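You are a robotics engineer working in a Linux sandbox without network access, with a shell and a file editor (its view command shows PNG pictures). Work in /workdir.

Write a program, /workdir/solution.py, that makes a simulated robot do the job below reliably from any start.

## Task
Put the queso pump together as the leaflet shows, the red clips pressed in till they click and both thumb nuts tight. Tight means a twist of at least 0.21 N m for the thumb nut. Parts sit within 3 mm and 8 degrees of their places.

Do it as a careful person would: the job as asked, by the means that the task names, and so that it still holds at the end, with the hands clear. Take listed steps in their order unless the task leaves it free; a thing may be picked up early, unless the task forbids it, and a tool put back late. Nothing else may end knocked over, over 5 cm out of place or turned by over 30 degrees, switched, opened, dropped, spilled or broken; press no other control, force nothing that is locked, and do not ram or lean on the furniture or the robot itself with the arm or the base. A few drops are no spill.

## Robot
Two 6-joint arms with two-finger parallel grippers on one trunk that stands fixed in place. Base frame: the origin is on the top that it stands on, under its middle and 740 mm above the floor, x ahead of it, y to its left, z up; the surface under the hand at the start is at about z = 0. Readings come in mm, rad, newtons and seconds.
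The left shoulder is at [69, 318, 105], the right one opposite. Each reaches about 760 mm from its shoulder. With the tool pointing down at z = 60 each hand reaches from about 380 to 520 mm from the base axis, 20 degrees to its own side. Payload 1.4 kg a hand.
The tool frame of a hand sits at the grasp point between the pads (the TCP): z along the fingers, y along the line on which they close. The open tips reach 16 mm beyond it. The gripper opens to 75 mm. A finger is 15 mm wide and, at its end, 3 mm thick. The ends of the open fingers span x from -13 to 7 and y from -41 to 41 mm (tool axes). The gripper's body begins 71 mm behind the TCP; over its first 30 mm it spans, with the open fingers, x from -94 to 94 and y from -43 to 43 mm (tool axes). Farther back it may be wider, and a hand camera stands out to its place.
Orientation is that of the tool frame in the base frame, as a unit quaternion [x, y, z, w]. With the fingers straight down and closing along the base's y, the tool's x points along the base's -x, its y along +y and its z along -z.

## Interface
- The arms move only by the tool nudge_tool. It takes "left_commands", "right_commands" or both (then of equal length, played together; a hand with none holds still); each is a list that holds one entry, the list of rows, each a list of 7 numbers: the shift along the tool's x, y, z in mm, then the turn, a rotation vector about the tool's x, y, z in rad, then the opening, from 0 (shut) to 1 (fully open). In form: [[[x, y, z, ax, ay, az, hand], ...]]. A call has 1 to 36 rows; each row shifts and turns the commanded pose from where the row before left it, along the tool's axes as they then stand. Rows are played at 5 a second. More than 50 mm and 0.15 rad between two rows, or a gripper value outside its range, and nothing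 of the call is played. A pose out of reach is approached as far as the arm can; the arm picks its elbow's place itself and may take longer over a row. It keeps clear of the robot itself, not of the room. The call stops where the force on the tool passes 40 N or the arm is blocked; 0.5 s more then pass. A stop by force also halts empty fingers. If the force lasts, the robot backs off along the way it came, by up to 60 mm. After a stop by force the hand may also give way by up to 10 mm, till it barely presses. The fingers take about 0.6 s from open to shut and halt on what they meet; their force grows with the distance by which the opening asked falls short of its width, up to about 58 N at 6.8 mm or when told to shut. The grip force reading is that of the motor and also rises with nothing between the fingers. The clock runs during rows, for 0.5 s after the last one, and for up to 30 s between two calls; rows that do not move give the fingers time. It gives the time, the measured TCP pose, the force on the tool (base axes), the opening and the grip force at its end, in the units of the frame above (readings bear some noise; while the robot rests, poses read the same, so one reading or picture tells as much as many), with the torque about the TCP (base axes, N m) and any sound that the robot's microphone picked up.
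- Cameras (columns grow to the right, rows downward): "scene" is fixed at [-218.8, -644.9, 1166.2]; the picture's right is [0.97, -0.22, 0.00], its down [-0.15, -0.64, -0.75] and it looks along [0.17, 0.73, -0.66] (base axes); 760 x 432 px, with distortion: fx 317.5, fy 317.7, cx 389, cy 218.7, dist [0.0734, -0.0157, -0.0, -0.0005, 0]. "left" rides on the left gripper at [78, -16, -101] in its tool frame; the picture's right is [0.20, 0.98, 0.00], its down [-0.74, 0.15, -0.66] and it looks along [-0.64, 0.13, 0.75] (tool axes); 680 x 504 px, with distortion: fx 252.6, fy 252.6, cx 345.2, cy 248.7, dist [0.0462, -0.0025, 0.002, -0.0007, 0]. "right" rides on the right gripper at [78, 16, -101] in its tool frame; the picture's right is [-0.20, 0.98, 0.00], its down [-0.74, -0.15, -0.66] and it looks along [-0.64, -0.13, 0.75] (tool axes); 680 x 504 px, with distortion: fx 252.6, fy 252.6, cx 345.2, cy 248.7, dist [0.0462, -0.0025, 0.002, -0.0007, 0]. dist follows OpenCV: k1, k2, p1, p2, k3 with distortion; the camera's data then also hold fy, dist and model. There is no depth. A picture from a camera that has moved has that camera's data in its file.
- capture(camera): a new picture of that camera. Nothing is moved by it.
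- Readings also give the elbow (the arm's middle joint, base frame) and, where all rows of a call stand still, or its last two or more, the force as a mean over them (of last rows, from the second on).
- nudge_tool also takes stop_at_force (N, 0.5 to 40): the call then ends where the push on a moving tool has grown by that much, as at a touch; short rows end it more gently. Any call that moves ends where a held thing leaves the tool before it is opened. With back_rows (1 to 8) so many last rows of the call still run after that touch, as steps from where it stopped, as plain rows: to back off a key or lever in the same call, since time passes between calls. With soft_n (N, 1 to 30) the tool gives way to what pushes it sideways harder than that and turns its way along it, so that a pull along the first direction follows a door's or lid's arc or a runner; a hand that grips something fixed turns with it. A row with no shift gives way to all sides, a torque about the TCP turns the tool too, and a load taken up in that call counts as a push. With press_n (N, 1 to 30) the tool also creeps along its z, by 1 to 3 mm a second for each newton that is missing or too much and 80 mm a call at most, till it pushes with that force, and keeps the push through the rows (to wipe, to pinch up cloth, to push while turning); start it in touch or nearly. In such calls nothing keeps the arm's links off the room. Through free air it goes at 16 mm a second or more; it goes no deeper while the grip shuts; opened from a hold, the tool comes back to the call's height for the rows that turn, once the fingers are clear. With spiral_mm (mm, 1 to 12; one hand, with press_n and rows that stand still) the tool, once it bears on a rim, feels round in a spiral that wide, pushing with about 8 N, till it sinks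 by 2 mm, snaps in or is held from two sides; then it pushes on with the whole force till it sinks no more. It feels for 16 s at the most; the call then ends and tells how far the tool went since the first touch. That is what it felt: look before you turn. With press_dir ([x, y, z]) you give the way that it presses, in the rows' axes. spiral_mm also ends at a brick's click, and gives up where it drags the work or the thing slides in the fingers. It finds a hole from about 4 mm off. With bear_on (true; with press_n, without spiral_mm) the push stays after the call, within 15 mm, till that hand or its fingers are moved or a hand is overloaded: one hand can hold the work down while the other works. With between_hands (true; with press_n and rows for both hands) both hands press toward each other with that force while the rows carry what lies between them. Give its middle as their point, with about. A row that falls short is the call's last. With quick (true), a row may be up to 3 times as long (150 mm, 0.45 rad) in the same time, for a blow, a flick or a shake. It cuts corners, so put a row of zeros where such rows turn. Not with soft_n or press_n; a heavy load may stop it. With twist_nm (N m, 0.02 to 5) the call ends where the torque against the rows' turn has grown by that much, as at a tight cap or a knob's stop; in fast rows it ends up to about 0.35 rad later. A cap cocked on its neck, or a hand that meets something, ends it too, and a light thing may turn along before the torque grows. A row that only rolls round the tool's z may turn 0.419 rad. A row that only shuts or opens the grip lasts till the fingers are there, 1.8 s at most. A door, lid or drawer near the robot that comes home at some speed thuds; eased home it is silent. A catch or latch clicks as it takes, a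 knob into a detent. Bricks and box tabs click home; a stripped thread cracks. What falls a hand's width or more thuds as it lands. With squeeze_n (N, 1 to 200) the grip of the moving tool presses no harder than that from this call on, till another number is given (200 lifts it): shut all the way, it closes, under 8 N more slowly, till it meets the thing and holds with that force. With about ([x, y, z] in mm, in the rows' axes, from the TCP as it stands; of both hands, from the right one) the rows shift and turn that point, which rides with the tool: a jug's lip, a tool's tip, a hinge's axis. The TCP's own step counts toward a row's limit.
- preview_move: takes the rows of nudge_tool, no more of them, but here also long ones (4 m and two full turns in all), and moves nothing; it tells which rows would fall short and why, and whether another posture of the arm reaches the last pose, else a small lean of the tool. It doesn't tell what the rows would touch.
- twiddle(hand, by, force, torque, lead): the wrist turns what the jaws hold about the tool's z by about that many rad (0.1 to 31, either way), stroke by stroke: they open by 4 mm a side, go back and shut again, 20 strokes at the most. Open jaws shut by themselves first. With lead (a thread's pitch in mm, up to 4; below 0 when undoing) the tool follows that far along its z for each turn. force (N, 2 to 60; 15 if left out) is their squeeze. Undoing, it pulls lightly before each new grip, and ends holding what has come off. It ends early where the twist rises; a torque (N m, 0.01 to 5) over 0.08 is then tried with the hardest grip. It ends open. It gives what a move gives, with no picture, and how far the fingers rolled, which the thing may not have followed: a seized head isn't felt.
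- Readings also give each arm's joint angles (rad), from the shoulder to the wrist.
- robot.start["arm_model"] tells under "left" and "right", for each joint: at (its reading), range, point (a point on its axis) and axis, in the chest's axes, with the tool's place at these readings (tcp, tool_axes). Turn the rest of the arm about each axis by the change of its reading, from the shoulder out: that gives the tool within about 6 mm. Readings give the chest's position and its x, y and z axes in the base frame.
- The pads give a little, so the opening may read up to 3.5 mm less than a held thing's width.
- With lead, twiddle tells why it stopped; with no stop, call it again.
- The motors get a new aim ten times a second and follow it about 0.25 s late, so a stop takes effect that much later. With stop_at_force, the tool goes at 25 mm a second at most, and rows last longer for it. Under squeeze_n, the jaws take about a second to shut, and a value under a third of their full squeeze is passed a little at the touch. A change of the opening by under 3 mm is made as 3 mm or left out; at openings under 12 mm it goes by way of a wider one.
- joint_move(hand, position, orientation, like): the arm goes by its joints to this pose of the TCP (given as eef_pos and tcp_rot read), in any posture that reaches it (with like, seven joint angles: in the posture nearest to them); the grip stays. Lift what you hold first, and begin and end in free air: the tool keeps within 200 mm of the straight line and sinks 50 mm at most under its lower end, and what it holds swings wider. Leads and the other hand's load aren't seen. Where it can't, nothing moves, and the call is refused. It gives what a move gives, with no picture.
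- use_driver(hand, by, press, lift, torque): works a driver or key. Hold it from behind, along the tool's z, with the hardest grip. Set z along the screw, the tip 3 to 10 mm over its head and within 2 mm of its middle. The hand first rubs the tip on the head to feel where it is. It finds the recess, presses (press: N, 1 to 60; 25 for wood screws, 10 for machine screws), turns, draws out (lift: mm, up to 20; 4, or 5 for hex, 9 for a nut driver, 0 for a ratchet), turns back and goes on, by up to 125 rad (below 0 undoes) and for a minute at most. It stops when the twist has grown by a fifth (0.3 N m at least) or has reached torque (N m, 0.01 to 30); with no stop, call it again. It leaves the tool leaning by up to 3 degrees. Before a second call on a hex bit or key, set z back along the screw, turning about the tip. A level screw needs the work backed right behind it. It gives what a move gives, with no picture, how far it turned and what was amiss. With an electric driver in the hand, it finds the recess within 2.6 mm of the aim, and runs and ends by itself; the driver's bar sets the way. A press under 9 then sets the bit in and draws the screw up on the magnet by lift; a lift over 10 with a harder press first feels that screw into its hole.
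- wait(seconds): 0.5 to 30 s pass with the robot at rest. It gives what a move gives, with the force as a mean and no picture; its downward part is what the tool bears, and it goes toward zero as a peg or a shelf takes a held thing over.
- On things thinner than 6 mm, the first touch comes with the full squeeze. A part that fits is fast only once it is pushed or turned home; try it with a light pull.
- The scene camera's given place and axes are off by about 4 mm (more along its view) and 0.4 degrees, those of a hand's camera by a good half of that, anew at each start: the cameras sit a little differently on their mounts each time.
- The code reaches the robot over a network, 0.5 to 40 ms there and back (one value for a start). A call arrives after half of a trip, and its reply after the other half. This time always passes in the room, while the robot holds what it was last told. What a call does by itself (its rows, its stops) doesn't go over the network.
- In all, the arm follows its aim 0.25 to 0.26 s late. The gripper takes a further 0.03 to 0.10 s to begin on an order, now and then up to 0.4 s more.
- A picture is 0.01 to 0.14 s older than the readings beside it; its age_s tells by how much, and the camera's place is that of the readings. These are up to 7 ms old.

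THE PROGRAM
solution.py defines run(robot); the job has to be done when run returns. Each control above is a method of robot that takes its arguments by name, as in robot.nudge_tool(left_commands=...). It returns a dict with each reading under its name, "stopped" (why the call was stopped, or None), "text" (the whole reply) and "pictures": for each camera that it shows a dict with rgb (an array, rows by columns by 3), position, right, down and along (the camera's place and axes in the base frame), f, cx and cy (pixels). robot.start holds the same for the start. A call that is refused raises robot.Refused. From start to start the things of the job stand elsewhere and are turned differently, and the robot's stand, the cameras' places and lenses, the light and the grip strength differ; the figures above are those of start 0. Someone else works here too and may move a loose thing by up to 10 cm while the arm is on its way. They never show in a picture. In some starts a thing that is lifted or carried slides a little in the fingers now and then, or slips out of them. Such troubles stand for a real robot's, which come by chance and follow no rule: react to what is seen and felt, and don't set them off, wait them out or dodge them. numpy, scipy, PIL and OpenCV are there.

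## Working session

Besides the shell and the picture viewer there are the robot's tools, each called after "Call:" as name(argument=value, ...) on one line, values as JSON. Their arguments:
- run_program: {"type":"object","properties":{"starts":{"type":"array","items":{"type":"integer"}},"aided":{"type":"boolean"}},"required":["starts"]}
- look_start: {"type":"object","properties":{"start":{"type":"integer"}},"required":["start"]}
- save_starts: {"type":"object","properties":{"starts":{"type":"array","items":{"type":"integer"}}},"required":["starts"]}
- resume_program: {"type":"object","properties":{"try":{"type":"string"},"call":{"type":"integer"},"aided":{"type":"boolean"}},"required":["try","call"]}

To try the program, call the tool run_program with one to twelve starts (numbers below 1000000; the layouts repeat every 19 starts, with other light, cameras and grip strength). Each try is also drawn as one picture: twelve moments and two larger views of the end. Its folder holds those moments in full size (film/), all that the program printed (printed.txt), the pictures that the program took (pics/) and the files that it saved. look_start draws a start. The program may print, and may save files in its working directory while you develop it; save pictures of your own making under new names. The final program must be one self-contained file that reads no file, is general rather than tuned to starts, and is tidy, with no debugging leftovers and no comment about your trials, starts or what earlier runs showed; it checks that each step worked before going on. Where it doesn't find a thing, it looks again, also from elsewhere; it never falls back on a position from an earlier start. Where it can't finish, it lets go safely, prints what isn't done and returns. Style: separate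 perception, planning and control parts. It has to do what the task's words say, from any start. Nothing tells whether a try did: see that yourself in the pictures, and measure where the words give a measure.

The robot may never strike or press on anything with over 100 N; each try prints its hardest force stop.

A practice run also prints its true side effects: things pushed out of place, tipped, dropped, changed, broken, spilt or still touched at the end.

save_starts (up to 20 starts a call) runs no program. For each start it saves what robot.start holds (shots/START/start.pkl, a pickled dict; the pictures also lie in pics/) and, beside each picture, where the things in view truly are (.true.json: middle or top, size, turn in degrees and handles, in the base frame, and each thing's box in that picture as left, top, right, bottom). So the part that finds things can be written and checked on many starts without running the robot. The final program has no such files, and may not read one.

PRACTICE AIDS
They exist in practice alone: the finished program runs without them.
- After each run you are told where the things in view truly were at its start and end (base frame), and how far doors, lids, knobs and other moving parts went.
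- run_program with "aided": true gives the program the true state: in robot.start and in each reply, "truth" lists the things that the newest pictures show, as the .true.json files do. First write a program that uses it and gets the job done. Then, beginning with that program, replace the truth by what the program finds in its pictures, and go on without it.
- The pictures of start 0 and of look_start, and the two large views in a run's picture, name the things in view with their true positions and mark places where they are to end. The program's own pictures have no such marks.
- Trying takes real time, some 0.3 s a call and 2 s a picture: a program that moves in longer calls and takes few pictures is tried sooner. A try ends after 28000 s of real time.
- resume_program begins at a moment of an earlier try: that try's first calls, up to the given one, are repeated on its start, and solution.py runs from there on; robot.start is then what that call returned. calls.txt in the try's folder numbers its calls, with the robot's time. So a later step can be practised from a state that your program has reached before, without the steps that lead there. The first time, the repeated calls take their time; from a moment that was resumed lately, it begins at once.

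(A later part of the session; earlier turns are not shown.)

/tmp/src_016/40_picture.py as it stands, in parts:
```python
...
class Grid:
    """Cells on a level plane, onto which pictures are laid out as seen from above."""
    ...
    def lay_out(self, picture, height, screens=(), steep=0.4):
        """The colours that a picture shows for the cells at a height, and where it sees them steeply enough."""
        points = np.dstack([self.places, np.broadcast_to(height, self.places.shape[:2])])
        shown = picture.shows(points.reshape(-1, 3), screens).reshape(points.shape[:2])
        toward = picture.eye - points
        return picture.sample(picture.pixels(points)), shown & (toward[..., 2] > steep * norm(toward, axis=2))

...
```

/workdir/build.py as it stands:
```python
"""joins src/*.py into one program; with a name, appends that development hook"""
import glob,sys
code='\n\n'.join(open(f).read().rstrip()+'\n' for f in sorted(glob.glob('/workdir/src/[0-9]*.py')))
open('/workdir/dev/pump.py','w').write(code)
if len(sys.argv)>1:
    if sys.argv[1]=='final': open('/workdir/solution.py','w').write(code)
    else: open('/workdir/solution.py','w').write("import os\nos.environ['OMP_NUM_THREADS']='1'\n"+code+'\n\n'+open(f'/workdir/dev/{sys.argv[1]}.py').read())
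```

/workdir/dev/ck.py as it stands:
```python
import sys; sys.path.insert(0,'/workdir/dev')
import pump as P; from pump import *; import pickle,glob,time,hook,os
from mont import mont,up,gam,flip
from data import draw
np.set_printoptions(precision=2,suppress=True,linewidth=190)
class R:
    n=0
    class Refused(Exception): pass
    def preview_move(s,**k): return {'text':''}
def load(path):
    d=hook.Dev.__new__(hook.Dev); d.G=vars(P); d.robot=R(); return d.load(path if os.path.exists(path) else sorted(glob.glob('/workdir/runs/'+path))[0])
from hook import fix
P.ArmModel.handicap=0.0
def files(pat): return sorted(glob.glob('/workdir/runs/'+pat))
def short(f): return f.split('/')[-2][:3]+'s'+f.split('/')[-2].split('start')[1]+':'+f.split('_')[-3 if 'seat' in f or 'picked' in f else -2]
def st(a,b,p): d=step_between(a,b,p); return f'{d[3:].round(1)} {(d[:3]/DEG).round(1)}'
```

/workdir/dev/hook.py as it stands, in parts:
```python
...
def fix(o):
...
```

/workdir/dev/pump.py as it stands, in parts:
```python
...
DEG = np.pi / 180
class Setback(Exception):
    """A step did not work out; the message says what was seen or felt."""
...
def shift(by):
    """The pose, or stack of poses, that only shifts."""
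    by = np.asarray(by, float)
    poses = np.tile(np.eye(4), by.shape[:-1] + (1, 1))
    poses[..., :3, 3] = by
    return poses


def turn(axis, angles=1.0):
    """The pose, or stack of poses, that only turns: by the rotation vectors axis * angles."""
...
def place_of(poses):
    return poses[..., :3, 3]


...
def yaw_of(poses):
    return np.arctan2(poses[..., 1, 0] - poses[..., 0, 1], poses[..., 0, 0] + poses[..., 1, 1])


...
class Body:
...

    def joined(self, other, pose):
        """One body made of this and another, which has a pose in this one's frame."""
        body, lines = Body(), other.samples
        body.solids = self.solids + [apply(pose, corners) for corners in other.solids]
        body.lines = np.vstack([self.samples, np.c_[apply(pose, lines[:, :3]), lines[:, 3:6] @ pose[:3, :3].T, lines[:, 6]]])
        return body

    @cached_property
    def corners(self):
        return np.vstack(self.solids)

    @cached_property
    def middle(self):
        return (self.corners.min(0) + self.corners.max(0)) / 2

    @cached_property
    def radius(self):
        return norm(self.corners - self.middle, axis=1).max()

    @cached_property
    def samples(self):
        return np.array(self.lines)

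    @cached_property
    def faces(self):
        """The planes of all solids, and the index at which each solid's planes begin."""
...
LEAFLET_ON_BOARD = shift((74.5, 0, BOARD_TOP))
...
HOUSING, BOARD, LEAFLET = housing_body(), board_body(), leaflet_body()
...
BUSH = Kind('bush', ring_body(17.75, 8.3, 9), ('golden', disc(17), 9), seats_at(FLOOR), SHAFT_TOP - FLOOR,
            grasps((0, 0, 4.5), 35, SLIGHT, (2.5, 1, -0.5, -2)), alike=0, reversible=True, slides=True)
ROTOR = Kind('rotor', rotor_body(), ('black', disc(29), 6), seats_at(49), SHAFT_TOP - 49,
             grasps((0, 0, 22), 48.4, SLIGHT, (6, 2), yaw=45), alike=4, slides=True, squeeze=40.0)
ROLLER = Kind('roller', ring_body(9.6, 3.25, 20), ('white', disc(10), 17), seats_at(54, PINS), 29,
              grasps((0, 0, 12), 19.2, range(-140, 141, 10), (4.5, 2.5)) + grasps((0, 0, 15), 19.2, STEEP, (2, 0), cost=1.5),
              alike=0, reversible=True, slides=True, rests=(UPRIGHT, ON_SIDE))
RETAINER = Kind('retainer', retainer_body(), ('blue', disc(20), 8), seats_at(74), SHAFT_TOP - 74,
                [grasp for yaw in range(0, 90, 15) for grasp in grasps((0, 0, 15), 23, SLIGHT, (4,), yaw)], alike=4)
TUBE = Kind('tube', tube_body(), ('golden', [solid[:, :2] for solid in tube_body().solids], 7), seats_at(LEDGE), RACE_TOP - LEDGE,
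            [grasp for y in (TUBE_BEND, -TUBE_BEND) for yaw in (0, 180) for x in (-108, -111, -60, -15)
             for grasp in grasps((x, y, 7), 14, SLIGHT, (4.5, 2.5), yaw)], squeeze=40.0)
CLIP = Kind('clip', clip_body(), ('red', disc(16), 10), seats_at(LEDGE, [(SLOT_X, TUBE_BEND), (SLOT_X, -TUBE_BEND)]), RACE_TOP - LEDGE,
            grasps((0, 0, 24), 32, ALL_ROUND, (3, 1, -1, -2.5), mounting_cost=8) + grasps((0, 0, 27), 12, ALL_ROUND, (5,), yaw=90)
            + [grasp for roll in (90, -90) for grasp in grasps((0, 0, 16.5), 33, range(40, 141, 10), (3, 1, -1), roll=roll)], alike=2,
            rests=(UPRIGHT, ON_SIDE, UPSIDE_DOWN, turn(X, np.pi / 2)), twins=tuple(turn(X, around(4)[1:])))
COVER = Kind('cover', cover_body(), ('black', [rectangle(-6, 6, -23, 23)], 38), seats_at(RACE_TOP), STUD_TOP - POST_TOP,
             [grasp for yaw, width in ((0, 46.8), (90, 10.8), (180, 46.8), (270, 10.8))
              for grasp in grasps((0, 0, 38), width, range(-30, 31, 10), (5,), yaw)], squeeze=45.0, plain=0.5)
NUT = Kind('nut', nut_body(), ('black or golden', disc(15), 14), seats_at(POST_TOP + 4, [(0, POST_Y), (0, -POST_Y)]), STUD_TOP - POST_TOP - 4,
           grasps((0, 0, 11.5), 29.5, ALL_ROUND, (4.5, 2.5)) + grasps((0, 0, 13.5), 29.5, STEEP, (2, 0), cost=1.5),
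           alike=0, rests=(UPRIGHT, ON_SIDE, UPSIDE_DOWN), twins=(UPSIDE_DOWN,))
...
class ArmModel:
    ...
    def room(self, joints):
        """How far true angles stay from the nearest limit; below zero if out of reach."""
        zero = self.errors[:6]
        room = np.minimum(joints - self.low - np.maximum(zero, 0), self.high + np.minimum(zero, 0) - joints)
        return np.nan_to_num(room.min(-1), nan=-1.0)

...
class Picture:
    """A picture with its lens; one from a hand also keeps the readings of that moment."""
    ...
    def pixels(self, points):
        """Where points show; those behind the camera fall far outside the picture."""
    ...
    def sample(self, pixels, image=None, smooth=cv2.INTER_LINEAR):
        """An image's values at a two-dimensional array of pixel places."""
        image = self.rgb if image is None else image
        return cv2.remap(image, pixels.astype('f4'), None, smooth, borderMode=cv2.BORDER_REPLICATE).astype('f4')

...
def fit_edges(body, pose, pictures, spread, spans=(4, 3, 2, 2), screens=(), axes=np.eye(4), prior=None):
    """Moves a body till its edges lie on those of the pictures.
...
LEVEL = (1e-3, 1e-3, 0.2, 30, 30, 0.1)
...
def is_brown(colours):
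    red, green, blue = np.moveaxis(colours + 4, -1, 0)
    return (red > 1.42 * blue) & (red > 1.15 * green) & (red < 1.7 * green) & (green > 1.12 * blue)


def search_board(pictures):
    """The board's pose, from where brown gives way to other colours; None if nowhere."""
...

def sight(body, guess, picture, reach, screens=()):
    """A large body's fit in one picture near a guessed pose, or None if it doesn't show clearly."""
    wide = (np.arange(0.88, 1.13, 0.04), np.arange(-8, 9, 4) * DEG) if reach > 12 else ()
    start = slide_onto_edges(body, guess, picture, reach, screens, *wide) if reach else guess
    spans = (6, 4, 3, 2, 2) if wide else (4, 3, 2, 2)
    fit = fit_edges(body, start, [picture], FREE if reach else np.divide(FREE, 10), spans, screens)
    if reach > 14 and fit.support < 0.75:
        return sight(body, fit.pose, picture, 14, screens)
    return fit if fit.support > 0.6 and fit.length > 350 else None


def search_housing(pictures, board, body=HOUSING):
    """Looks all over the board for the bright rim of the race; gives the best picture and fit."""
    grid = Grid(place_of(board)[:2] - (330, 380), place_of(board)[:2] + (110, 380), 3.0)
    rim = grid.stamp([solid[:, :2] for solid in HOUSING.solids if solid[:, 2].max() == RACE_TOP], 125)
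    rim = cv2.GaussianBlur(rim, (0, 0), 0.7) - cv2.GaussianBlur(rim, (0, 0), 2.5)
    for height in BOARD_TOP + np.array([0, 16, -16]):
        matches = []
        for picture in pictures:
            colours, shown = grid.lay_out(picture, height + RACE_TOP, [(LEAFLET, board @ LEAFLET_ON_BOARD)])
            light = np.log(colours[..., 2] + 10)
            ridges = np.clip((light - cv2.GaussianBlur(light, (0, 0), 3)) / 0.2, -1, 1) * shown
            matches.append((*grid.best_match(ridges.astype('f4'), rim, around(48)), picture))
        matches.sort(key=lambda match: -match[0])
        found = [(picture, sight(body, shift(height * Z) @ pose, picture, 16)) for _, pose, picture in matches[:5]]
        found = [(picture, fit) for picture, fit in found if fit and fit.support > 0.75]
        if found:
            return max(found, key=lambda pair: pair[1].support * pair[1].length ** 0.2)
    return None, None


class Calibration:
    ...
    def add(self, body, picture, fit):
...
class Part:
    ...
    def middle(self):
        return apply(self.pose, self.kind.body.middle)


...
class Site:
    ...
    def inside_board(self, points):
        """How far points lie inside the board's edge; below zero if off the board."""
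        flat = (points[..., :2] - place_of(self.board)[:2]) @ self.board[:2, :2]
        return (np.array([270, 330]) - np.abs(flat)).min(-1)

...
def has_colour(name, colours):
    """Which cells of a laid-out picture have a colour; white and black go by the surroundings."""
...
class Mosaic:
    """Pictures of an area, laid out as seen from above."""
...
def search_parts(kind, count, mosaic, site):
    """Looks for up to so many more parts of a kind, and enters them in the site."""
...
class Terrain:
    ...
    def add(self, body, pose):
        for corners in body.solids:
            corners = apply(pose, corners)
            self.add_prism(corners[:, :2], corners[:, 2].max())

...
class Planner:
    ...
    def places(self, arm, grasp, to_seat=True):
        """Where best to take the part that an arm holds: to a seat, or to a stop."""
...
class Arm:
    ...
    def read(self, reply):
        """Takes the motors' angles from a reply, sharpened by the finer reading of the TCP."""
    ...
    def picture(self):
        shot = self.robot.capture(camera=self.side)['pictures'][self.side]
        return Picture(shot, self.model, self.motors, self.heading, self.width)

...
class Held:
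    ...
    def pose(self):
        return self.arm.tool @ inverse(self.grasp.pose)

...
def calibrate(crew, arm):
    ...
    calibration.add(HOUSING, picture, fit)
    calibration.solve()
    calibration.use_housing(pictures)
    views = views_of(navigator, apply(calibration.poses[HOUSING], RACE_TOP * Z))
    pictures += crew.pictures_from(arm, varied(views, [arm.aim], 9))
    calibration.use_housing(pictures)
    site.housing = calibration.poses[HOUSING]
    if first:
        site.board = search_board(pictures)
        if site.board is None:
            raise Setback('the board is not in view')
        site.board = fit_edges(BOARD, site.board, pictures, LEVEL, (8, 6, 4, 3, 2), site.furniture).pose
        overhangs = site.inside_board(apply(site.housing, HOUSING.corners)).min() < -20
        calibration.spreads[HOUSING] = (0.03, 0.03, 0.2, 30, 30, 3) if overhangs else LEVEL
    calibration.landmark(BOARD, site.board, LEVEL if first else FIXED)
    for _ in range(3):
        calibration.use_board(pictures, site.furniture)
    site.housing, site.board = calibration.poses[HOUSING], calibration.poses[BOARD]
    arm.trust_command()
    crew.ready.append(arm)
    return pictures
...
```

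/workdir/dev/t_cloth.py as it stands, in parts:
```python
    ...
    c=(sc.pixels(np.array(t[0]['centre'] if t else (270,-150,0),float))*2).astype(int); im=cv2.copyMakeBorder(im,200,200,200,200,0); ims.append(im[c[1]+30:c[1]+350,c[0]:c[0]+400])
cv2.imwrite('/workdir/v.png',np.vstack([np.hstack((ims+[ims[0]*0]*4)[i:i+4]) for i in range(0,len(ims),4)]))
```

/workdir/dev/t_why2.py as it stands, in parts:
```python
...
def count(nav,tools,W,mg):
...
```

View /workdir/runs/032_start243/film.png

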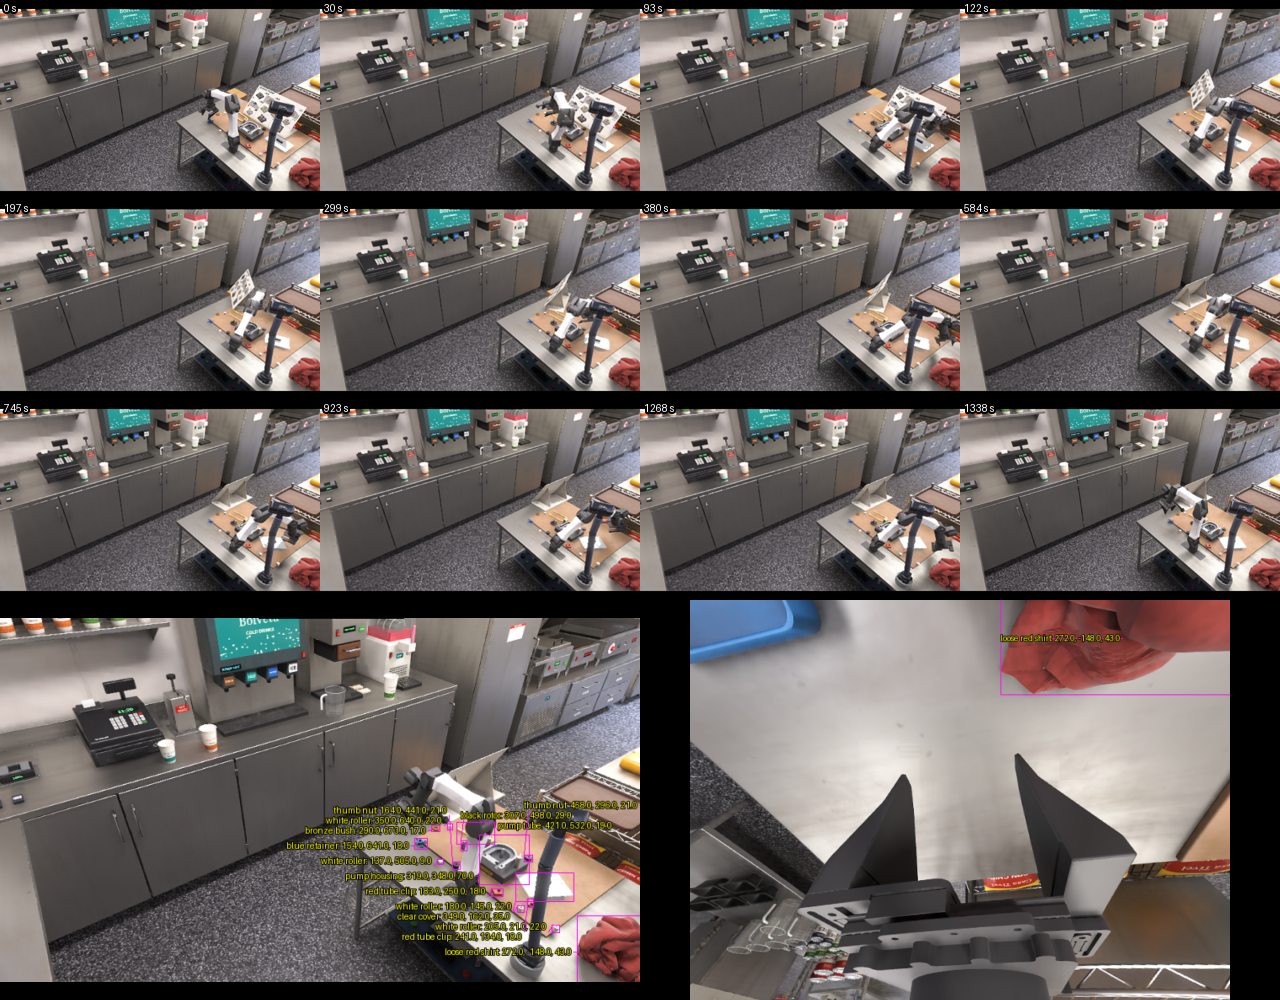

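```bash
cd /workdir; cat dev/pics.py | head -20; cat > dev/t_x.py <<'E'
from ck import *
job=fix(load(files('032_start243/ck_*survey*')[0])); site=job.site
print(place_of(site.board),yaw_of(site.board)/DEG,len(job.pictures))
ims=[]
for p in job.pictures[:6]:
    rgb=p.rgb; m=is_brown(rgb.astype(float))
    ims.append(np.vstack([rgb[::2,::2,::-1],np.repeat(m[::2,::2,None],3,2).astype('u1')*255]))
cv2.imwrite('/workdir/v.png',np.vstack([np.hstack(ims[:3]),np.hstack(ims[3:])]))
E
cd dev; OMP_NUM_THREADS=1 python3 t_x.py
```

```text
"""pics.py run n1 n2 ... [--half]: montage of a run's pictures"""
import sys,glob,cv2; sys.path.insert(0,'/workdir/dev')
from mont import *
a=[x for x in sys.argv[2:] if x[0]!='-']; ims=[]
for n in a:
    f=glob.glob(f'/workdir/runs/{sys.argv[1]}/pics/{int(n):03d}_*.png')[0]; im=gam(cv2.imread(f),.75)
    if 'scene' not in f: im=flip(im)
    if '--half' in sys.argv: im=cv2.resize(im,None,fx=.6,fy=.6,interpolation=cv2.INTER_AREA)
    cv2.putText(im,f.split('/')[-1],(4,14),0,.5,(0,255,255)); ims.append(im)
mont(ims,3 if '--half' in sys.argv else 2)
[824.77 206.58  -0.03] -0.8377086544841226 17
```

View /workdir/v.png

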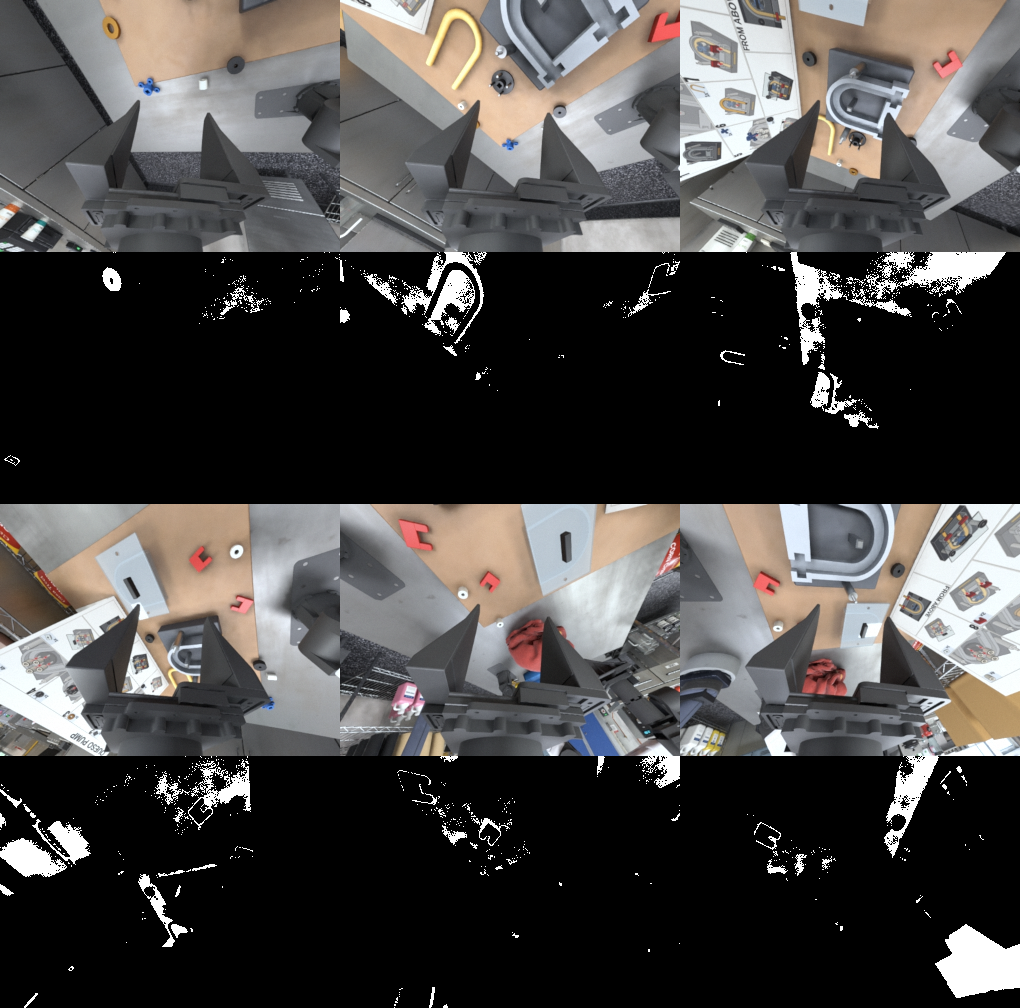

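```bash
cd /workdir; sed -n 1,75p src/46_parts.py; sed -n 1,62p src/40_picture.py; grep -n "class Grid" -A48 src/40_picture.py; ls runs/*/ck_*survey* | wc -l; ls shots | wc -l
```

```text
# ----------------------------------------------------------------------------------------------
# Perception: loose parts
# ----------------------------------------------------------------------------------------------

def has_colour(name, colours):
    """Which cells of a laid-out picture have a colour; white and black go by the surroundings."""
    red, green, blue = np.moveaxis(colours + 4, -1, 0)
    if name == 'red':
        return (red > 1.9 * green) & (red > 1.9 * blue)
    if name == 'blue':
        return (blue > 1.25 * red) & (blue > 1.1 * green)
    if name == 'golden':
        return (green > 1.68 * blue) & (red > green) & (red < 1.8 * green)
    if name == 'white':
        surroundings = cv2.morphologyEx(green, cv2.MORPH_OPEN, np.ones((17, 17)))
        return (green > 1.25 * surroundings) & (red < 1.3 * blue) & (blue < 1.1 * red)
    surroundings = cv2.morphologyEx(green, cv2.MORPH_CLOSE, np.ones((37, 37)))
    black = (green < 0.66 * surroundings) & (red < 1.4 * blue) & (blue < 1.2 * red)
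    return black if name == 'black' else black | has_colour('golden', colours)


class Mosaic:
    """Pictures of an area, laid out as seen from above."""

    def __init__(self, pictures, site, area, cell=2.0):
        self.grid, self.views = Grid(*area, cell), []
        self.floor = BOARD_TOP * np.clip(1 + site.inside_board(self.grid.places) / 18, 0, 1)
        coarse = Grid(*area, 6.0)
        points = np.dstack([coarse.places, site.surface(coarse.places) + 12])
        for picture in pictures:
            shown = coarse.lay_out(picture, points[..., 2], site.furniture)[1]
            weight = shown * np.minimum(1, 250 / norm(points - picture.eye, axis=2)) ** 2
            self.views.append((picture, cv2.resize(weight.astype('f4'), self.floor.shape[::-1])))

    def share(self, colour, heights, doubt=0.15):
        """For each cell, the share of the views in which it has a colour; near views count more."""
        points = np.dstack([self.grid.places, np.broadcast_to(heights, self.floor.shape)])
        votes, views = 0.0, doubt
        for picture, weight in self.views:
            pixels = picture.pixels(points[::3, ::3])
            pixels = cv2.warpAffine(pixels, np.eye(2, 3) * 3, weight.shape[::-1], borderMode=cv2.BORDER_REPLICATE)
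            votes, views = votes + weight * has_colour(colour, picture.sample(pixels)), views + weight
        return (votes / views).astype('f4')


def find_cloth(pictures, site):
    """Layers of the large red heap: they reach as far as the views leave room for it."""
    centre = place_of(site.board)[:2]
    mosaic = Mosaic(pictures, site, (centre - (400, 800), centre + (200, 620)), 6.0)
    heaps, below = [], 1
    for height in range(10, 150, 25):
        red = cv2.morphologyEx((mosaic.share('red', height, 0.005) > 0.45).astype('u1'), cv2.MORPH_CLOSE, np.ones((5, 5)))
        below = cv2.morphologyEx(red & below, cv2.MORPH_OPEN, np.ones((5, 5) if heaps else (11, 11)))
        for outline in cv2.findContours(below, cv2.RETR_EXTERNAL, cv2.CHAIN_APPROX_SIMPLE)[0]:
            heaps.append((mosaic.grid.places[outline[:, 0, 1], outline[:, 0, 0]], height + 12))
        below = cv2.erode(below, np.ones((3, 3)))
    return heaps


def search_parts(kind, count, mosaic, site):
    """Looks for up to so many more parts of a kind, and enters them in the site."""
    grid, pictures = mosaic.grid, [picture for picture, _ in mosaic.views]
    colour, marks, height = kind.mark
    share = mosaic.share(colour, (BOARD_TOP if kind.large else mosaic.floor) + height)
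    taken = [apply(part.pose, solid) for part in site.parts for solid in part.kind.body.solids]
    taken += [apply(site.leaflet @ shift(-18 * X), LEAFLET.corners)]
    taken += [ring(62, around(12), pillar) for pillar in PILLARS]
    for corners in taken + [outline for outline, _ in site.heaps if colour == 'red']:
        grid.clear(share, corners[:, :2])
    inner = grid.stamp(marks, norm(np.vstack(marks), axis=1).max() + 16)
    outer = cv2.dilate(inner, np.ones((13, 13))) - cv2.dilate(inner, np.ones((5, 5)))
    pattern = inner / inner.sum() - outer / outer.sum()
    fits = []
    for _ in range(count + 7):
        score, spot = grid.best_match(share, pattern, around(90) if kind.large else [0])
# ----------------------------------------------------------------------------------------------
# Perception: pictures and edges
# ----------------------------------------------------------------------------------------------

def stated_pose(shot):
    """The pose of a camera as the robot states it."""
    pose = shift(shot['position'])
    left, _, right = np.linalg.svd(np.array([shot['right'], shot['down'], shot['along']], float).T)
    pose[:3, :3] = left @ right
    return pose


class Picture:
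    """A picture with its lens; one from a hand also keeps the readings of that moment."""

    def __init__(self, shot, arm=None, motors=None, heading=None, opening=None):
        self.rgb = np.asarray(shot['rgb'])
        self.size = np.array(self.rgb.shape[1::-1])
        self.focus = np.array([shot['f'], shot.get('fy', shot['f'])], float)
        self.centre = np.array([shot['cx'], shot['cy']], float)
        self.distortion = np.array(shot.get('dist', np.zeros(5)), float)
        self.stated = stated_pose(shot)
        self.arm, self.motors, self.heading, self.opening = arm, motors, heading, opening
        self.place_camera()

    @staticmethod
    def imagined(arm, joints):
        """A stand-in for the picture that an arm would take in a posture."""
        picture = copy(arm.sample_picture)
        picture.arm, picture.motors, picture.heading, picture.opening = arm, joints - arm.errors[:6], 0.0, FULL_OPENING
        picture.place_camera()
        return picture

    def place_camera(self):
        """Works out the camera's pose from the arm's calibration as it now stands."""
        self.pose = self.stated
        if self.arm:
            self.tool = self.arm.tool(self.motors + self.arm.slip(self.motors, self.heading))
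            self.pose = self.tool @ self.arm.camera
        self.from_world = inverse(self.pose)

    @property
    def eye(self):
        return place_of(self.pose)

    def pixels(self, points):
        """Where points show; those behind the camera fall far outside the picture."""
        local = apply(self.from_world, points)
        flat = local[..., :2] / np.maximum(local[..., 2:], 0.01)
        x, y = np.moveaxis(np.clip(flat, -3, 3), -1, 0)
        k1, k2, p1, p2, k3 = self.distortion
        r2 = np.minimum(x * x + y * y, 4)
        gain = 1 + r2 * (k1 + r2 * (k2 + r2 * k3))
        bent = np.stack([x * gain + 2 * p1 * x * y + p2 * (r2 + 2 * x * x),
                         y * gain + 2 * p2 * x * y + p1 * (r2 + 2 * y * y)], axis=-1)
        return np.clip(flat, -9, 9) * self.focus + (bent - np.clip(flat, -3, 3)) * self.focus + self.centre

    def shows(self, points, screens=()):
        """Whether points lie in the picture, hidden neither by the hand nor by (body, pose) screens."""
        pixels = self.pixels(points)
        shown = ((pixels > 3) & (pixels < self.size - 4)).all(-1)
        screens = [(body, pose, 0.0) for body, pose in screens]
201:class Grid:
202-    """Cells on a level plane, onto which pictures are laid out as seen from above."""
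203-
204-    def __init__(self, low, high, cell):
205-        self.low, self.cell = np.asarray(low, float), cell
206-        self.places = np.stack(np.meshgrid(*(np.arange(a, b, cell) for a, b in zip(low, high)), indexing='ij'), -1)
207-
208-    def lay_out(self, picture, height, screens=(), steep=0.4):
209-        """The colours that a picture shows for the cells at a height, and where it sees them steeply enough."""
210-        points = np.dstack([self.places, np.broadcast_to(height, self.places.shape[:2])])
211-        shown = picture.shows(points.reshape(-1, 3), screens).reshape(points.shape[:2])
212-        toward = picture.eye - points
213-        return picture.sample(picture.pixels(points)), shown & (toward[..., 2] > steep * norm(toward, axis=2))
214-
215-    def stamp(self, outlines, radius):
216-        """A square pattern of cells around the origin, 1 within the convex outlines."""
217-        half = int(radius / self.cell)
218-        pattern = np.zeros((2 * half + 1, 2 * half + 1), 'f4')
219-        for outline in outlines:
220-            cells = np.round((outline[:, ::-1] / self.cell + half) * 16).astype('i4')
221-            cv2.fillConvexPoly(pattern, cv2.convexHull(cells), 1, shift=4)
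222-        return pattern
223-
224-    def clear(self, values, corners):
225-        """Sets the values of the cells within a convex outline to zero."""
226-        cells = np.round((corners - self.low)[:, ::-1] / self.cell).astype('i4')
227-        cv2.fillConvexPoly(values, cv2.convexHull(cells), 0)
228-
229-    def best_match(self, values, pattern, yaws):
230-        """The score and the level pose with which a pattern matches the cells' values best."""
231-        best = (-np.inf, None)
232-        for yaw in yaws:
233-            spin = cv2.getRotationMatrix2D((len(pattern) // 2,) * 2, yaw / DEG, 1)
234-            scores = cv2.filter2D(values, -1, cv2.warpAffine(pattern, spin, pattern.shape), borderType=cv2.BORDER_CONSTANT)
235-            if scores.max() > best[0]:
236-                cell = np.unravel_index(scores.argmax(), scores.shape)
237-                best = (scores.max(), shift((*self.places[cell], 0)) @ turn(Z, yaw))
238-        return best
78
59
```

```bash
cd /workdir; sed -n 62,100p src/40_picture.py; cat > dev/t_x.py <<'E'
from ck import *
rows=[]; seen=set()
for f in files('0*/ck_*survey*')[::-1]:
    n=int(f.split('start')[1].split('/')[0])
    if n in seen: continue
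    try: job=fix(load(f)); site=job.site; pics=job.pictures; assert pics and pics[0].arm
    except Exception as e: continue
    seen.add(n)
    if n==243: site.board=shift((430,348,0))@turn(Z,-1*DEG)
    g=Grid((60,-500),(520,760),10.); ins=site.inside_board(g.places)
    for side in ('left','right'):
        ps=[p for p in pics if p.arm.side==side]
        if not ps: continue
        B=[];T=[];F=[];W=[]
        for p in ps:
            c,s=g.lay_out(p,12,site.furniture)
            B.append(c[s&(ins>15)]); T.append(c[s&(ins<-20)&(ins>-90)&(g.places[...,0]>100)])
            F.append(p.rgb[430:490,280:420].reshape(-1,3)); W.append(p.rgb.reshape(-1,3)[::50])
        def r(C): 
            C=np.vstack(C).astype(float)+4; return np.median(C[:,0]/C[:,2]),np.median(C[:,0]/C[:,1]),np.median(C[:,1])
        Bv=np.vstack(B).astype(float)+4; rb=Bv[:,0]/Bv[:,2]
        rows.append((n,side,*r(B),*r(T),*r(F),np.percentile(rb,25)))
rows.sort(key=lambda r:r[2])
for r in rows[:9]+rows[-6:]: print(r[:2],np.round(r[2:],2))
A=np.array([r[2:] for r in rows]); print(len(A))
for name,v in (('board rb',A[:,0]),('table rb',A[:,3]),('finger rb',A[:,6]),('board/finger',A[:,0]/A[:,6]),('table/finger',A[:,3]/A[:,6]),('board/table',A[:,0]/A[:,3]),('board rg',A[:,1]),('board rg/finger',A[:,1]/A[:,7]),('finger rg',A[:,7])): print(name,np.percentile(v,[0,5,50,95,100]).round(2))
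E
cd dev; OMP_NUM_THREADS=1 python3 t_x.py
```

```text
        screens = [(body, pose, 0.0) for body, pose in screens]
        if self.arm:
            screens.append((hand_body(round(self.opening)), self.tool, 0.8))
        for body, pose, grown in screens:
            back = inverse(pose)
            shown[shown] = ~body.hides(apply(back, points[shown]), apply(back, self.eye), grown)
        return shown

    def sample(self, pixels, image=None, smooth=cv2.INTER_LINEAR):
        """An image's values at a two-dimensional array of pixel places."""
        image = self.rgb if image is None else image
        return cv2.remap(image, pixels.astype('f4'), None, smooth, borderMode=cv2.BORDER_REPLICATE).astype('f4')

    def edges_of(self, body, pose, screens=()):
        """A body's edge points in view: their places, pixels, normals and lengths in the picture."""
        points, pieces = body.edges(apply(inverse(pose), self.eye))
        points, pieces = apply(pose, points), pieces @ pose[:3, :3].T
        shown = self.shows(points, screens)
        points, pixels = points[shown], self.pixels(points[shown])
        along = (self.pixels(points + pieces[shown] / 10) - pixels) * 10
        return points, pixels, unit(along)[:, ::-1] * (-1, 1), norm(along, axis=1)

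    def nearest_edges(self, pixels, normals, span):
        """How far along each normal the likeliest edge within a span lies, and how clear it is."""
        offsets = np.arange(-span - 1, span + 1.01, 0.5)
        line = pixels[:, None] + offsets[:, None] * normals[:, None]
        aside = (normals[:, ::-1] * (-1, 1))[:, None]
        left, middle, right = (self.sample(line + k * aside, smooth=cv2.INTER_CUBIC) for k in (-1, 0, 1))
        profile = (left + middle + right) / 3
        across = norm(profile[:, 2:] - profile[:, :-2], axis=2)
        lengthwise = norm(left - right, axis=2)[:, 2:-2] / 2
        before, here, after = across[:, :-2], across[:, 1:-1], across[:, 2:]
        contrast = (here - 0.8 * lengthwise - 1.5) / (4 + 0.06 * profile[:, 2:-2].mean(2))
        clarity = np.where((here >= before) & (here >= after), np.maximum(contrast, 0), 0)
        best = (np.sqrt(clarity) * np.exp(-0.5 * (offsets[2:-2] / (0.55 * span)) ** 2)).argmax(1)
        before, here, after, clarity = (a[np.arange(len(best)), best] for a in (before, here, after, clarity))
        between_samples = 0.25 * (before - after) / np.minimum(before - 2 * here + after, -1e-6)
        return offsets[2:-2][best] + np.clip(between_samples, -0.3, 0.3), np.minimum(clarity, 1)

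(243, 'left') [  1.38   1.17 168.     0.97   0.98 172.     0.93   0.97  68.     1.32]
(67, 'left') [  1.49   1.21 160.     1.03   1.01 163.     0.99   1.    62.     1.43]
(232, 'left') [  1.51   1.2  143.     1.04   1.   146.     1.     0.98  59.     1.45]
(68, 'left') [  1.56   1.22 120.     1.06   1.01 123.     1.02   1.    52.     1.48]
(14, 'left') [  1.56   1.25 144.     1.07   1.04 149.     1.03   1.04  60.     1.5 ]
(15, 'left') [  1.56   1.25 149.     1.09   1.04 151.     1.04   1.04  60.     1.5 ]
(33, 'left') [  1.57   1.25 142.     1.09   1.04 146.     1.03   1.02  60.     1.5 ]
(45, 'left') [  1.57   1.24 111.     1.08   1.03 113.     1.02   1.01  44.     1.45]
(29, 'left') [  1.6    1.24 143.     1.09   1.04 149.     1.04   1.02  60.     1.53]
(248, 'right') [  1.92   1.33 109.     1.29   1.1  109.     1.26   1.1   46.     1.8 ]
(11, 'left') [  1.92   1.33 138.     1.3    1.11 139.     1.26   1.1   55.     1.82]
(35, 'left') [  1.92   1.36 122.     1.28   1.13 121.     1.25   1.12  42.     1.83]
(35, 'right') [  1.93   1.36 121.     1.29   1.12 102.     1.26   1.13  49.     1.84]
(230, 'left') [  1.96   1.37 129.     1.31   1.14 139.     1.29   1.14  46.     1.89]
(233, 'right') [  1.96   1.4  123.     1.31   1.15 127.     1.27   1.15  53.     1.88]
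94
board rb [1.38 1.56 1.77 1.92 1.96]
table rb [0.97 1.08 1.21 1.29 1.32]
finger rb [0.93 1.03 1.17 1.26 1.29]
board/finger [1.43 1.47 1.52 1.55 1.57]
table/finger [1.01 1.02 1.03 1.05 1.06]
board/table [1.4  1.44 1.46 1.5  1.52]
board rg [1.17 1.23 1.3  1.36 1.4 ]
board rg/finger [1.16 1.19 1.21 1.22 1.23]
finger rg [0.97 1.01 1.08 1.13 1.15]
```

```bash
cd /workdir; cat > dev/t_x.py <<'E'
from ck import *
from PIL import Image
S=[];H=[]
for d in sorted(glob.glob('/workdir/runs/03[12]_start*'))+sorted(glob.glob('/workdir/runs/02[2-4]_start*')):
    try: im=np.array(Image.open(d+'/pics/000_scene.png').convert('RGB')).astype(float)+4
    except Exception: continue
    def rat(C): C=C.reshape(-1,3); return np.median(C[:,0]/C[:,2]),np.median(C[:,0]/C[:,1])
    import json
    shot=json.load(open(d+'/pics/000_scene.json')); 
    f=glob.glob(d+'/ck_*survey*')
    if not f: continue
    site=fix(load(f[0])).site
    if '243' in d: site.board=shift((430,348,0))
    if not S: print(list(shot))
    shot['rgb']=(im-4).astype('u1'); 
    if 'f' not in shot: shot['f']=shot['fx']
    p=Picture(shot); g=Grid((60,-500),(520,760),10.); ins=site.inside_board(g.places); c,s=g.lay_out(p,12,site.furniture,0.15)
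    B=c[s&(ins>25)]+4; T=c[s&(ins<-25)&(ins>-90)&(g.places[...,0]>100)]+4
    w=rat(im); S.append((*w,*rat(B),*rat(T)))
    vals=[]
    for q in sorted(glob.glob(d+'/pics/*_left.png'))[:60:3]:
        a=np.array(Image.open(q).convert('RGB')); vals.append(rat(a[430:490,280:420].astype(float)+4))
    vals=np.array(vals); H.append((*(vals[0]/np.median(vals,0)),*(vals.min(0)/np.median(vals,0)),*(vals.max(0)/np.median(vals,0))))
    assert a.shape==(504,680,3)
S=np.array(S);H=np.array(H); print(len(S))
for name,v in (('world rb',S[:,0]),('board rb',S[:,2]),('board/world',S[:,2]/S[:,0]),('board/world rg',S[:,3]/S[:,1]),('table/world',S[:,4]/S[:,0])): print(name,np.percentile(v,[0,5,50,95,100]).round(2))
print('start/median, min, max'); print(np.percentile(H,[0,50,100],axis=0).round(3))
E
cd dev; OMP_NUM_THREADS=1 python3 t_x.py; grep -n "\.sample(\|lay_out\|\.rgb\|sample_picture" ../src/*.py
```

```text
['position', 'right', 'down', 'along', 'f', 'cx', 'cy', 'fy', 'dist', 'model', 'age_s']
53
world rb [1.03 1.05 1.19 1.3  1.36]
board rb [1.19 1.32 1.69 1.87 1.93]
board/world [1.1  1.19 1.44 1.5  1.51]
board/world rg [1.07 1.09 1.18 1.2  1.21]
table/world [0.97 0.98 1.01 1.04 1.06]
start/median, min, max
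[[0.98 0.99 0.93 0.98 1.01 1.  ]
 [1.   1.   0.98 0.99 1.03 1.02]
 [1.02 1.01 0.99 0.99 1.32 1.14]]
../src/30_kinematics.py:90:    def __init__(self, side, ranges, mount, sample_picture):
../src/30_kinematics.py:91:        self.side, self.mount, self.sample_picture = side, mount, sample_picture
../src/40_picture.py:17:        self.rgb = np.asarray(shot['rgb'])
../src/40_picture.py:18:        self.size = np.array(self.rgb.shape[1::-1])
../src/40_picture.py:29:        picture = copy(arm.sample_picture)
../src/40_picture.py:72:        image = self.rgb if image is None else image
../src/40_picture.py:89:        left, middle, right = (self.sample(line + k * aside, smooth=cv2.INTER_CUBIC) for k in (-1, 0, 1))
../src/40_picture.py:112:        window = cv2.GaussianBlur(picture.sample(grid), (0, 0), 0.7)
../src/40_picture.py:208:    def lay_out(self, picture, height, screens=(), steep=0.4):
../src/40_picture.py:213:        return picture.sample(picture.pixels(points)), shown & (toward[..., 2] > steep * norm(toward, axis=2))
../src/42_housing.py:21:        colours, shown = grid.lay_out(picture, BOARD_TOP, steep=0.4 if picture.arm else 0.15)
../src/42_housing.py:48:            colours, shown = grid.lay_out(picture, height + RACE_TOP, [(LEAFLET, board @ LEAFLET_ON_BOARD)])
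../src/46_parts.py:31:            shown = coarse.lay_out(picture, points[..., 2], site.furniture)[1]
../src/46_parts.py:42:            votes, views = votes + weight * has_colour(colour, picture.sample(pixels)), views + weight
../src/46_parts.py:196:        inner, first, second, outer = np.log(picture.sample(picture.pixels(lines))[..., 2] + 5)
```

```bash
cd /workdir; cp dev/pump.py dev/pump_old.py; python3 - <<'E'
def sub(p,a,b,n=1):
    s=open(p).read(); assert s.count(a)>=1,(p,a); assert n==0 or s.count(a)==n,(p,a,s.count(a)); open(p,'w').write(s.replace(a,b))
p='src/40_picture.py'
sub(p,'''    """A picture with its lens; one from a hand also keeps the readings of that moment."""

''','''    """A picture with its lens; one from a hand also keeps the readings of that moment."""

    GRIPPER = np.s_[-74:-14, 280:420]        # where a hand's camera always shows the grey gripper

''')
sub(p,'''    def edges_of(self, body, pose, screens=()):''','''    @cached_property
    def cast(self):
        """The colour that the camera gives to grey: to the gripper, or to most of the room."""
        greys = (self.arm.sample_picture.rgb[self.GRIPPER] if self.arm else self.rgb).reshape(-1, 3) + 4.0
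        return np.median(greys / greys[:, 1:2], axis=0).astype('f4')

    def colours(self, pixels):
        """The colours at a two-dimensional array of pixel places, freed of the camera's cast."""
        return (self.sample(pixels) + 4) / self.cast

    def edges_of(self, body, pose, screens=()):''')
sub(p,'''        return picture.sample(picture.pixels(points)), shown''','''        return picture.colours(picture.pixels(points)), shown''')
p='src/42_housing.py'
sub(p,'''    red, green, blue = np.moveaxis(colours + 4, -1, 0)
    return (red > 1.42 * blue) & (red > 1.15 * green) & (red < 1.7 * green) & (green > 1.12 * blue)''','''    red, green, blue = np.moveaxis(colours, -1, 0)
    return (red > 1.2 * blue) & (red > 1.07 * green) & (red < 1.55 * green) & (green > 1.05 * blue)''')
sub(p,'''np.log(colours[..., 2] + 10)''','''np.log(colours[..., 2] + 6)''')
sub(p,'''def sight(body, guess''','''def fit_board(pictures, rough, housing):
    """The board's pose from its edges, starting where its colour shows it or else from a rough pose."""
    fits = [fit_edges(BOARD, guess, pictures, LEVEL, spans, [(HOUSING, housing), (LEAFLET, guess @ LEAFLET_ON_BOARD)])
            for guess, spans in ((search_board(pictures), (8, 6, 4, 3, 2)), (rough, (20, 14, 8, 6, 4, 3, 2))) if guess is not None]
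    for fit in fits:
        if fit.support > 0.5 and norm(place_of(fit.pose) - place_of(rough)) < 120:
            return fit.pose
    raise Setback('the board is not in view')


def sight(body, guess''')
p='src/46_parts.py'
sub(p,'''    red, green, blue = np.moveaxis(colours + 4, -1, 0)
    if name == 'red':
        return (red > 1.9 * green) & (red > 1.9 * blue)
    if name == 'blue':
        return (blue > 1.25 * red) & (blue > 1.1 * green)
    if name == 'golden':
        return (green > 1.68 * blue) & (red > green) & (red < 1.8 * green)''','''    red, green, blue = np.moveaxis(colours, -1, 0)
    if name == 'red':
        return (red > 1.76 * green) & (red > 1.62 * blue)
    if name == 'blue':
        return (blue > 1.46 * red) & (blue > 1.19 * green)
    if name == 'golden':
        return (green > 1.55 * blue) & (red > 0.93 * green) & (red < 1.67 * green)''')
sub(p,'''(red < 1.3 * blue) & (blue < 1.1 * red)''','''(red < 1.14 * blue) & (blue < 1.35 * red)''')
sub(p,'''(red < 1.4 * blue) & (blue < 1.2 * red)''','''(red < 1.2 * blue) & (blue < 1.4 * red)''')
sub(p,'''has_colour(colour, picture.sample(pixels))''','''has_colour(colour, picture.colours(pixels))''')
sub('src/82_finding.py','''        site.board = search_board(pictures)
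        if site.board is None:
            raise Setback('the board is not in view')
        site.board = fit_edges(BOARD, site.board, pictures, LEVEL, (8, 6, 4, 3, 2), site.furniture).pose
''','''        site.board = fit_board(pictures, site.board, site.housing)
''')
E
python3 build.py; cat > dev/t_x.py <<'E'
from ck import *
import pump_old as O, json
from PIL import Image
seen=set(); out=[]
for f in files('0*/ck_*survey*')[::-1]:
    d=os.path.dirname(f); n=int(f.split('start')[1].split('/')[0])
    if n in seen: continue
    try: job=fix(load(f)); site=job.site; pics=job.pictures; assert pics and pics[0].arm
    except Exception as e: continue
    seen.add(n)
    true=site.board if n!=243 else shift((430,348,0))@turn(Z,-1*DEG)
    shot=json.load(open(d+'/pics/000_scene.json')); shot['rgb']=np.array(Image.open(d+'/pics/000_scene.png').convert('RGB'))
    a=search_board([Picture(shot)]); b=O.search_board([O.Picture(shot)])
    e=lambda p: np.nan if p is None else norm(place_of(p)[:2]-place_of(true)[:2])
    ps=[p for p in pics if p.arm is pics[0].arm]
    h=search_board(ps)
    fits=[fit_edges(BOARD, g, ps, LEVEL, spans, [(HOUSING, site.housing), (LEAFLET, g @ LEAFLET_ON_BOARD)]) for g,spans in ((h,(8,6,4,3,2)),(a,(20,14,8,6,4,3,2)))]
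    out.append((n,e(b),e(a),e(h),e(fits[0].pose),fits[0].support,e(fits[1].pose),fits[1].support))
    if n==243: w=fit_edges(BOARD, site.board, ps, LEVEL,(8,6,4,3,2)); print('wrong',w.support,w.length,fits[0].length)
A=np.array(out); print(len(A)); print('n, old scene, new scene, hand, fit, support, fit from scene, support'); print(np.percentile(A,[0,5,50,95,100],axis=0)); print(A[np.argsort(-A[:,2])[:5]]); print(A[np.argsort(-A[:,6])[:5]]); print(A[A[:,0]==243])
E
cd dev; time OMP_NUM_THREADS=1 python3 t_x.py
```

```text
wrong 0.15864459227424496 11648.124452071203 9241.220511705718
76
n, old scene, new scene, hand, fit, support, fit from scene, support
[[  1.     1.97   2.49   0.82   0.06   0.57   0.16   0.06]
 [  8.75   4.67   5.81   1.28   0.17   0.66   0.21   0.34]
 [162.5   16.74  16.31   3.13   0.57   0.77   0.82   0.74]
 [243.25  34.98  36.11   5.77   1.09   0.83  34.31   0.83]
 [249.    49.86  52.11  41.77  44.95   0.85  47.85   0.87]]
[[144.    35.97  52.11   2.81   0.44   0.8   47.85   0.06]
 [207.    49.86  46.73   4.7    0.76   0.75  24.41   0.46]
 [200.    41.12  41.12   2.18   0.63   0.81  34.06   0.34]
 [244.    38.4   40.51   6.01   0.91   0.67  35.53   0.14]
 [ 45.    34.65  34.65   3.55   0.2    0.82  35.06   0.44]]
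[[144.    35.97  52.11   2.81   0.44   0.8   47.85   0.06]
 [ 35.    34.23  34.23  41.77  44.95   0.57  44.91   0.66]
 [244.    38.4   40.51   6.01   0.91   0.67  35.53   0.14]
 [ 45.    34.65  34.65   3.55   0.2    0.82  35.06   0.44]
 [200.    41.12  41.12   2.18   0.63   0.81  34.06   0.34]]
[[243.    18.65  18.65   9.6    6.21   0.7   14.43   0.36]]
real	2m7.614s
user	2m4.151s
sys	0m2.782s
```

```bash
cd /workdir; sed -i 's/if fit.support > 0.5 and norm(place_of(fit.pose) - place_of(rough)) < 120/if fit.support > 0.45 and norm(place_of(fit.pose) - place_of(rough)) < 120/' src/42_housing.py; python3 build.py; cat > dev/t_sv.py <<'E'
"""re-runs the part search on stored surveys; t_sv.py old|new pattern..."""
from ck import *
if sys.argv[1]=='old':
    import pump_old as O
    P.has_colour=lambda name,c: O.has_colour(name,c); Picture.colours=lambda s,px: s.sample(px)
for pat in sys.argv[2:]:
  for f in files(pat+'/ck_*survey*'):
    job=fix(load(f)); site=job.site; pics=job.pictures; n=int(f.split('start')[1].split('/')[0]); was=site.parts
    if n==243:
        site.board=fit_board(pics,shift((430,348,0)),site.housing); was=[]
    site.parts=[]; t=time.time()
    mosaic=Mosaic(pics,site,site.area)
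    for kind in (TUBE, COVER, RETAINER, ROTOR, BUSH, CLIP, NUT, ROLLER): search_parts(kind,len(kind.seats),mosaic,site)
    miss=[(p.kind.name,p.middle.round().tolist()) for p in was if not any(q.kind is p.kind and norm(q.middle-p.middle)<12 for q in site.parts)]
    extra=[(p.kind.name,p.middle.round().tolist()) for p in site.parts if not any(q.kind is p.kind and norm(q.middle-p.middle)<12 for q in was)]
    print(n,len(site.parts),'cast',(pics[0].cast[0]/pics[0].cast[2]).round(2),'miss',miss,'extra',extra,round(time.time()-t),flush=True)
E
cd dev; export OMP_NUM_THREADS=1; python3 t_sv.py old '032*' '031*' '024*' > /tmp/old.txt 2>&1 & python3 t_sv.py new '032*' '031*' '024*' > /tmp/new.txt 2>&1; wait; echo OLD; grep -v "miss \[\] extra \[\]" /tmp/old.txt | cut -c1-250; echo NEW; grep -v "miss \[\] extra \[\]" /tmp/new.txt | cut -c1-450; wc -l /tmp/new.txt
```

```text
Still running in the background as job /tmp/bash_jobs.1000/aada08341e25 (pid 11917).
```

```bash
cat /tmp/bash_jobs.1000/aada08341e25/stdout /tmp/bash_jobs.1000/aada08341e25/stderr
```

```text
OLD
243 13 cast 0.94 miss [] extra [('tube', [431.0, 525.0, 18.0]), ('cover', [398.0, 127.0, 34.0]), ('retainer', [158.0, 640.0, 18.0]), ('rotor', [310.0, 497.0, 27.0]), ('bush', [293.0, 672.0, 16.0]), ('clip', [239.0, 132.0, 18.0]), ('clip', [182.0, 248
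228 12 cast 1.22 miss [('nut', [156.0, 627.0, 17.0])] extra [] 21
203 13 cast 1.14 miss [('roller', [348.0, -0.0, 9.0])] extra [('roller', [402.0, 388.0, 22.0])] 21
205 13 cast 1.08 miss [] extra [('tube', [430.0, 525.0, 21.0])] 14
209 12 cast 1.09 miss [('nut', [286.0, -23.0, 9.0])] extra [] 25
NEW
243 13 cast 0.94 miss [] extra [('tube', [431.0, 525.0, 18.0]), ('cover', [398.0, 127.0, 34.0]), ('retainer', [158.0, 640.0, 18.0]), ('rotor', [310.0, 497.0, 27.0]), ('bush', [293.0, 672.0, 16.0]), ('clip', [239.0, 132.0, 18.0]), ('clip', [182.0, 248.0, 17.0]), ('nut', [165.0, 441.0, 20.0]), ('nut', [457.0, 291.0, 20.0]), ('roller', [177.0, 143.0, 22.0]), ('roller', [201.0, 19.0, 22.0]), ('roller', [352.0, 636.0, 22.0]), ('roller', [139.0, 506.0,
228 12 cast 1.22 miss [('nut', [156.0, 627.0, 17.0])] extra [] 20
203 13 cast 1.14 miss [('roller', [348.0, -0.0, 9.0])] extra [('roller', [402.0, 388.0, 22.0])] 19
205 13 cast 1.08 miss [] extra [('tube', [430.0, 525.0, 21.0])] 15
209 12 cast 1.09 miss [('nut', [286.0, -23.0, 9.0])] extra [] 23
36 /tmp/new.txt
```

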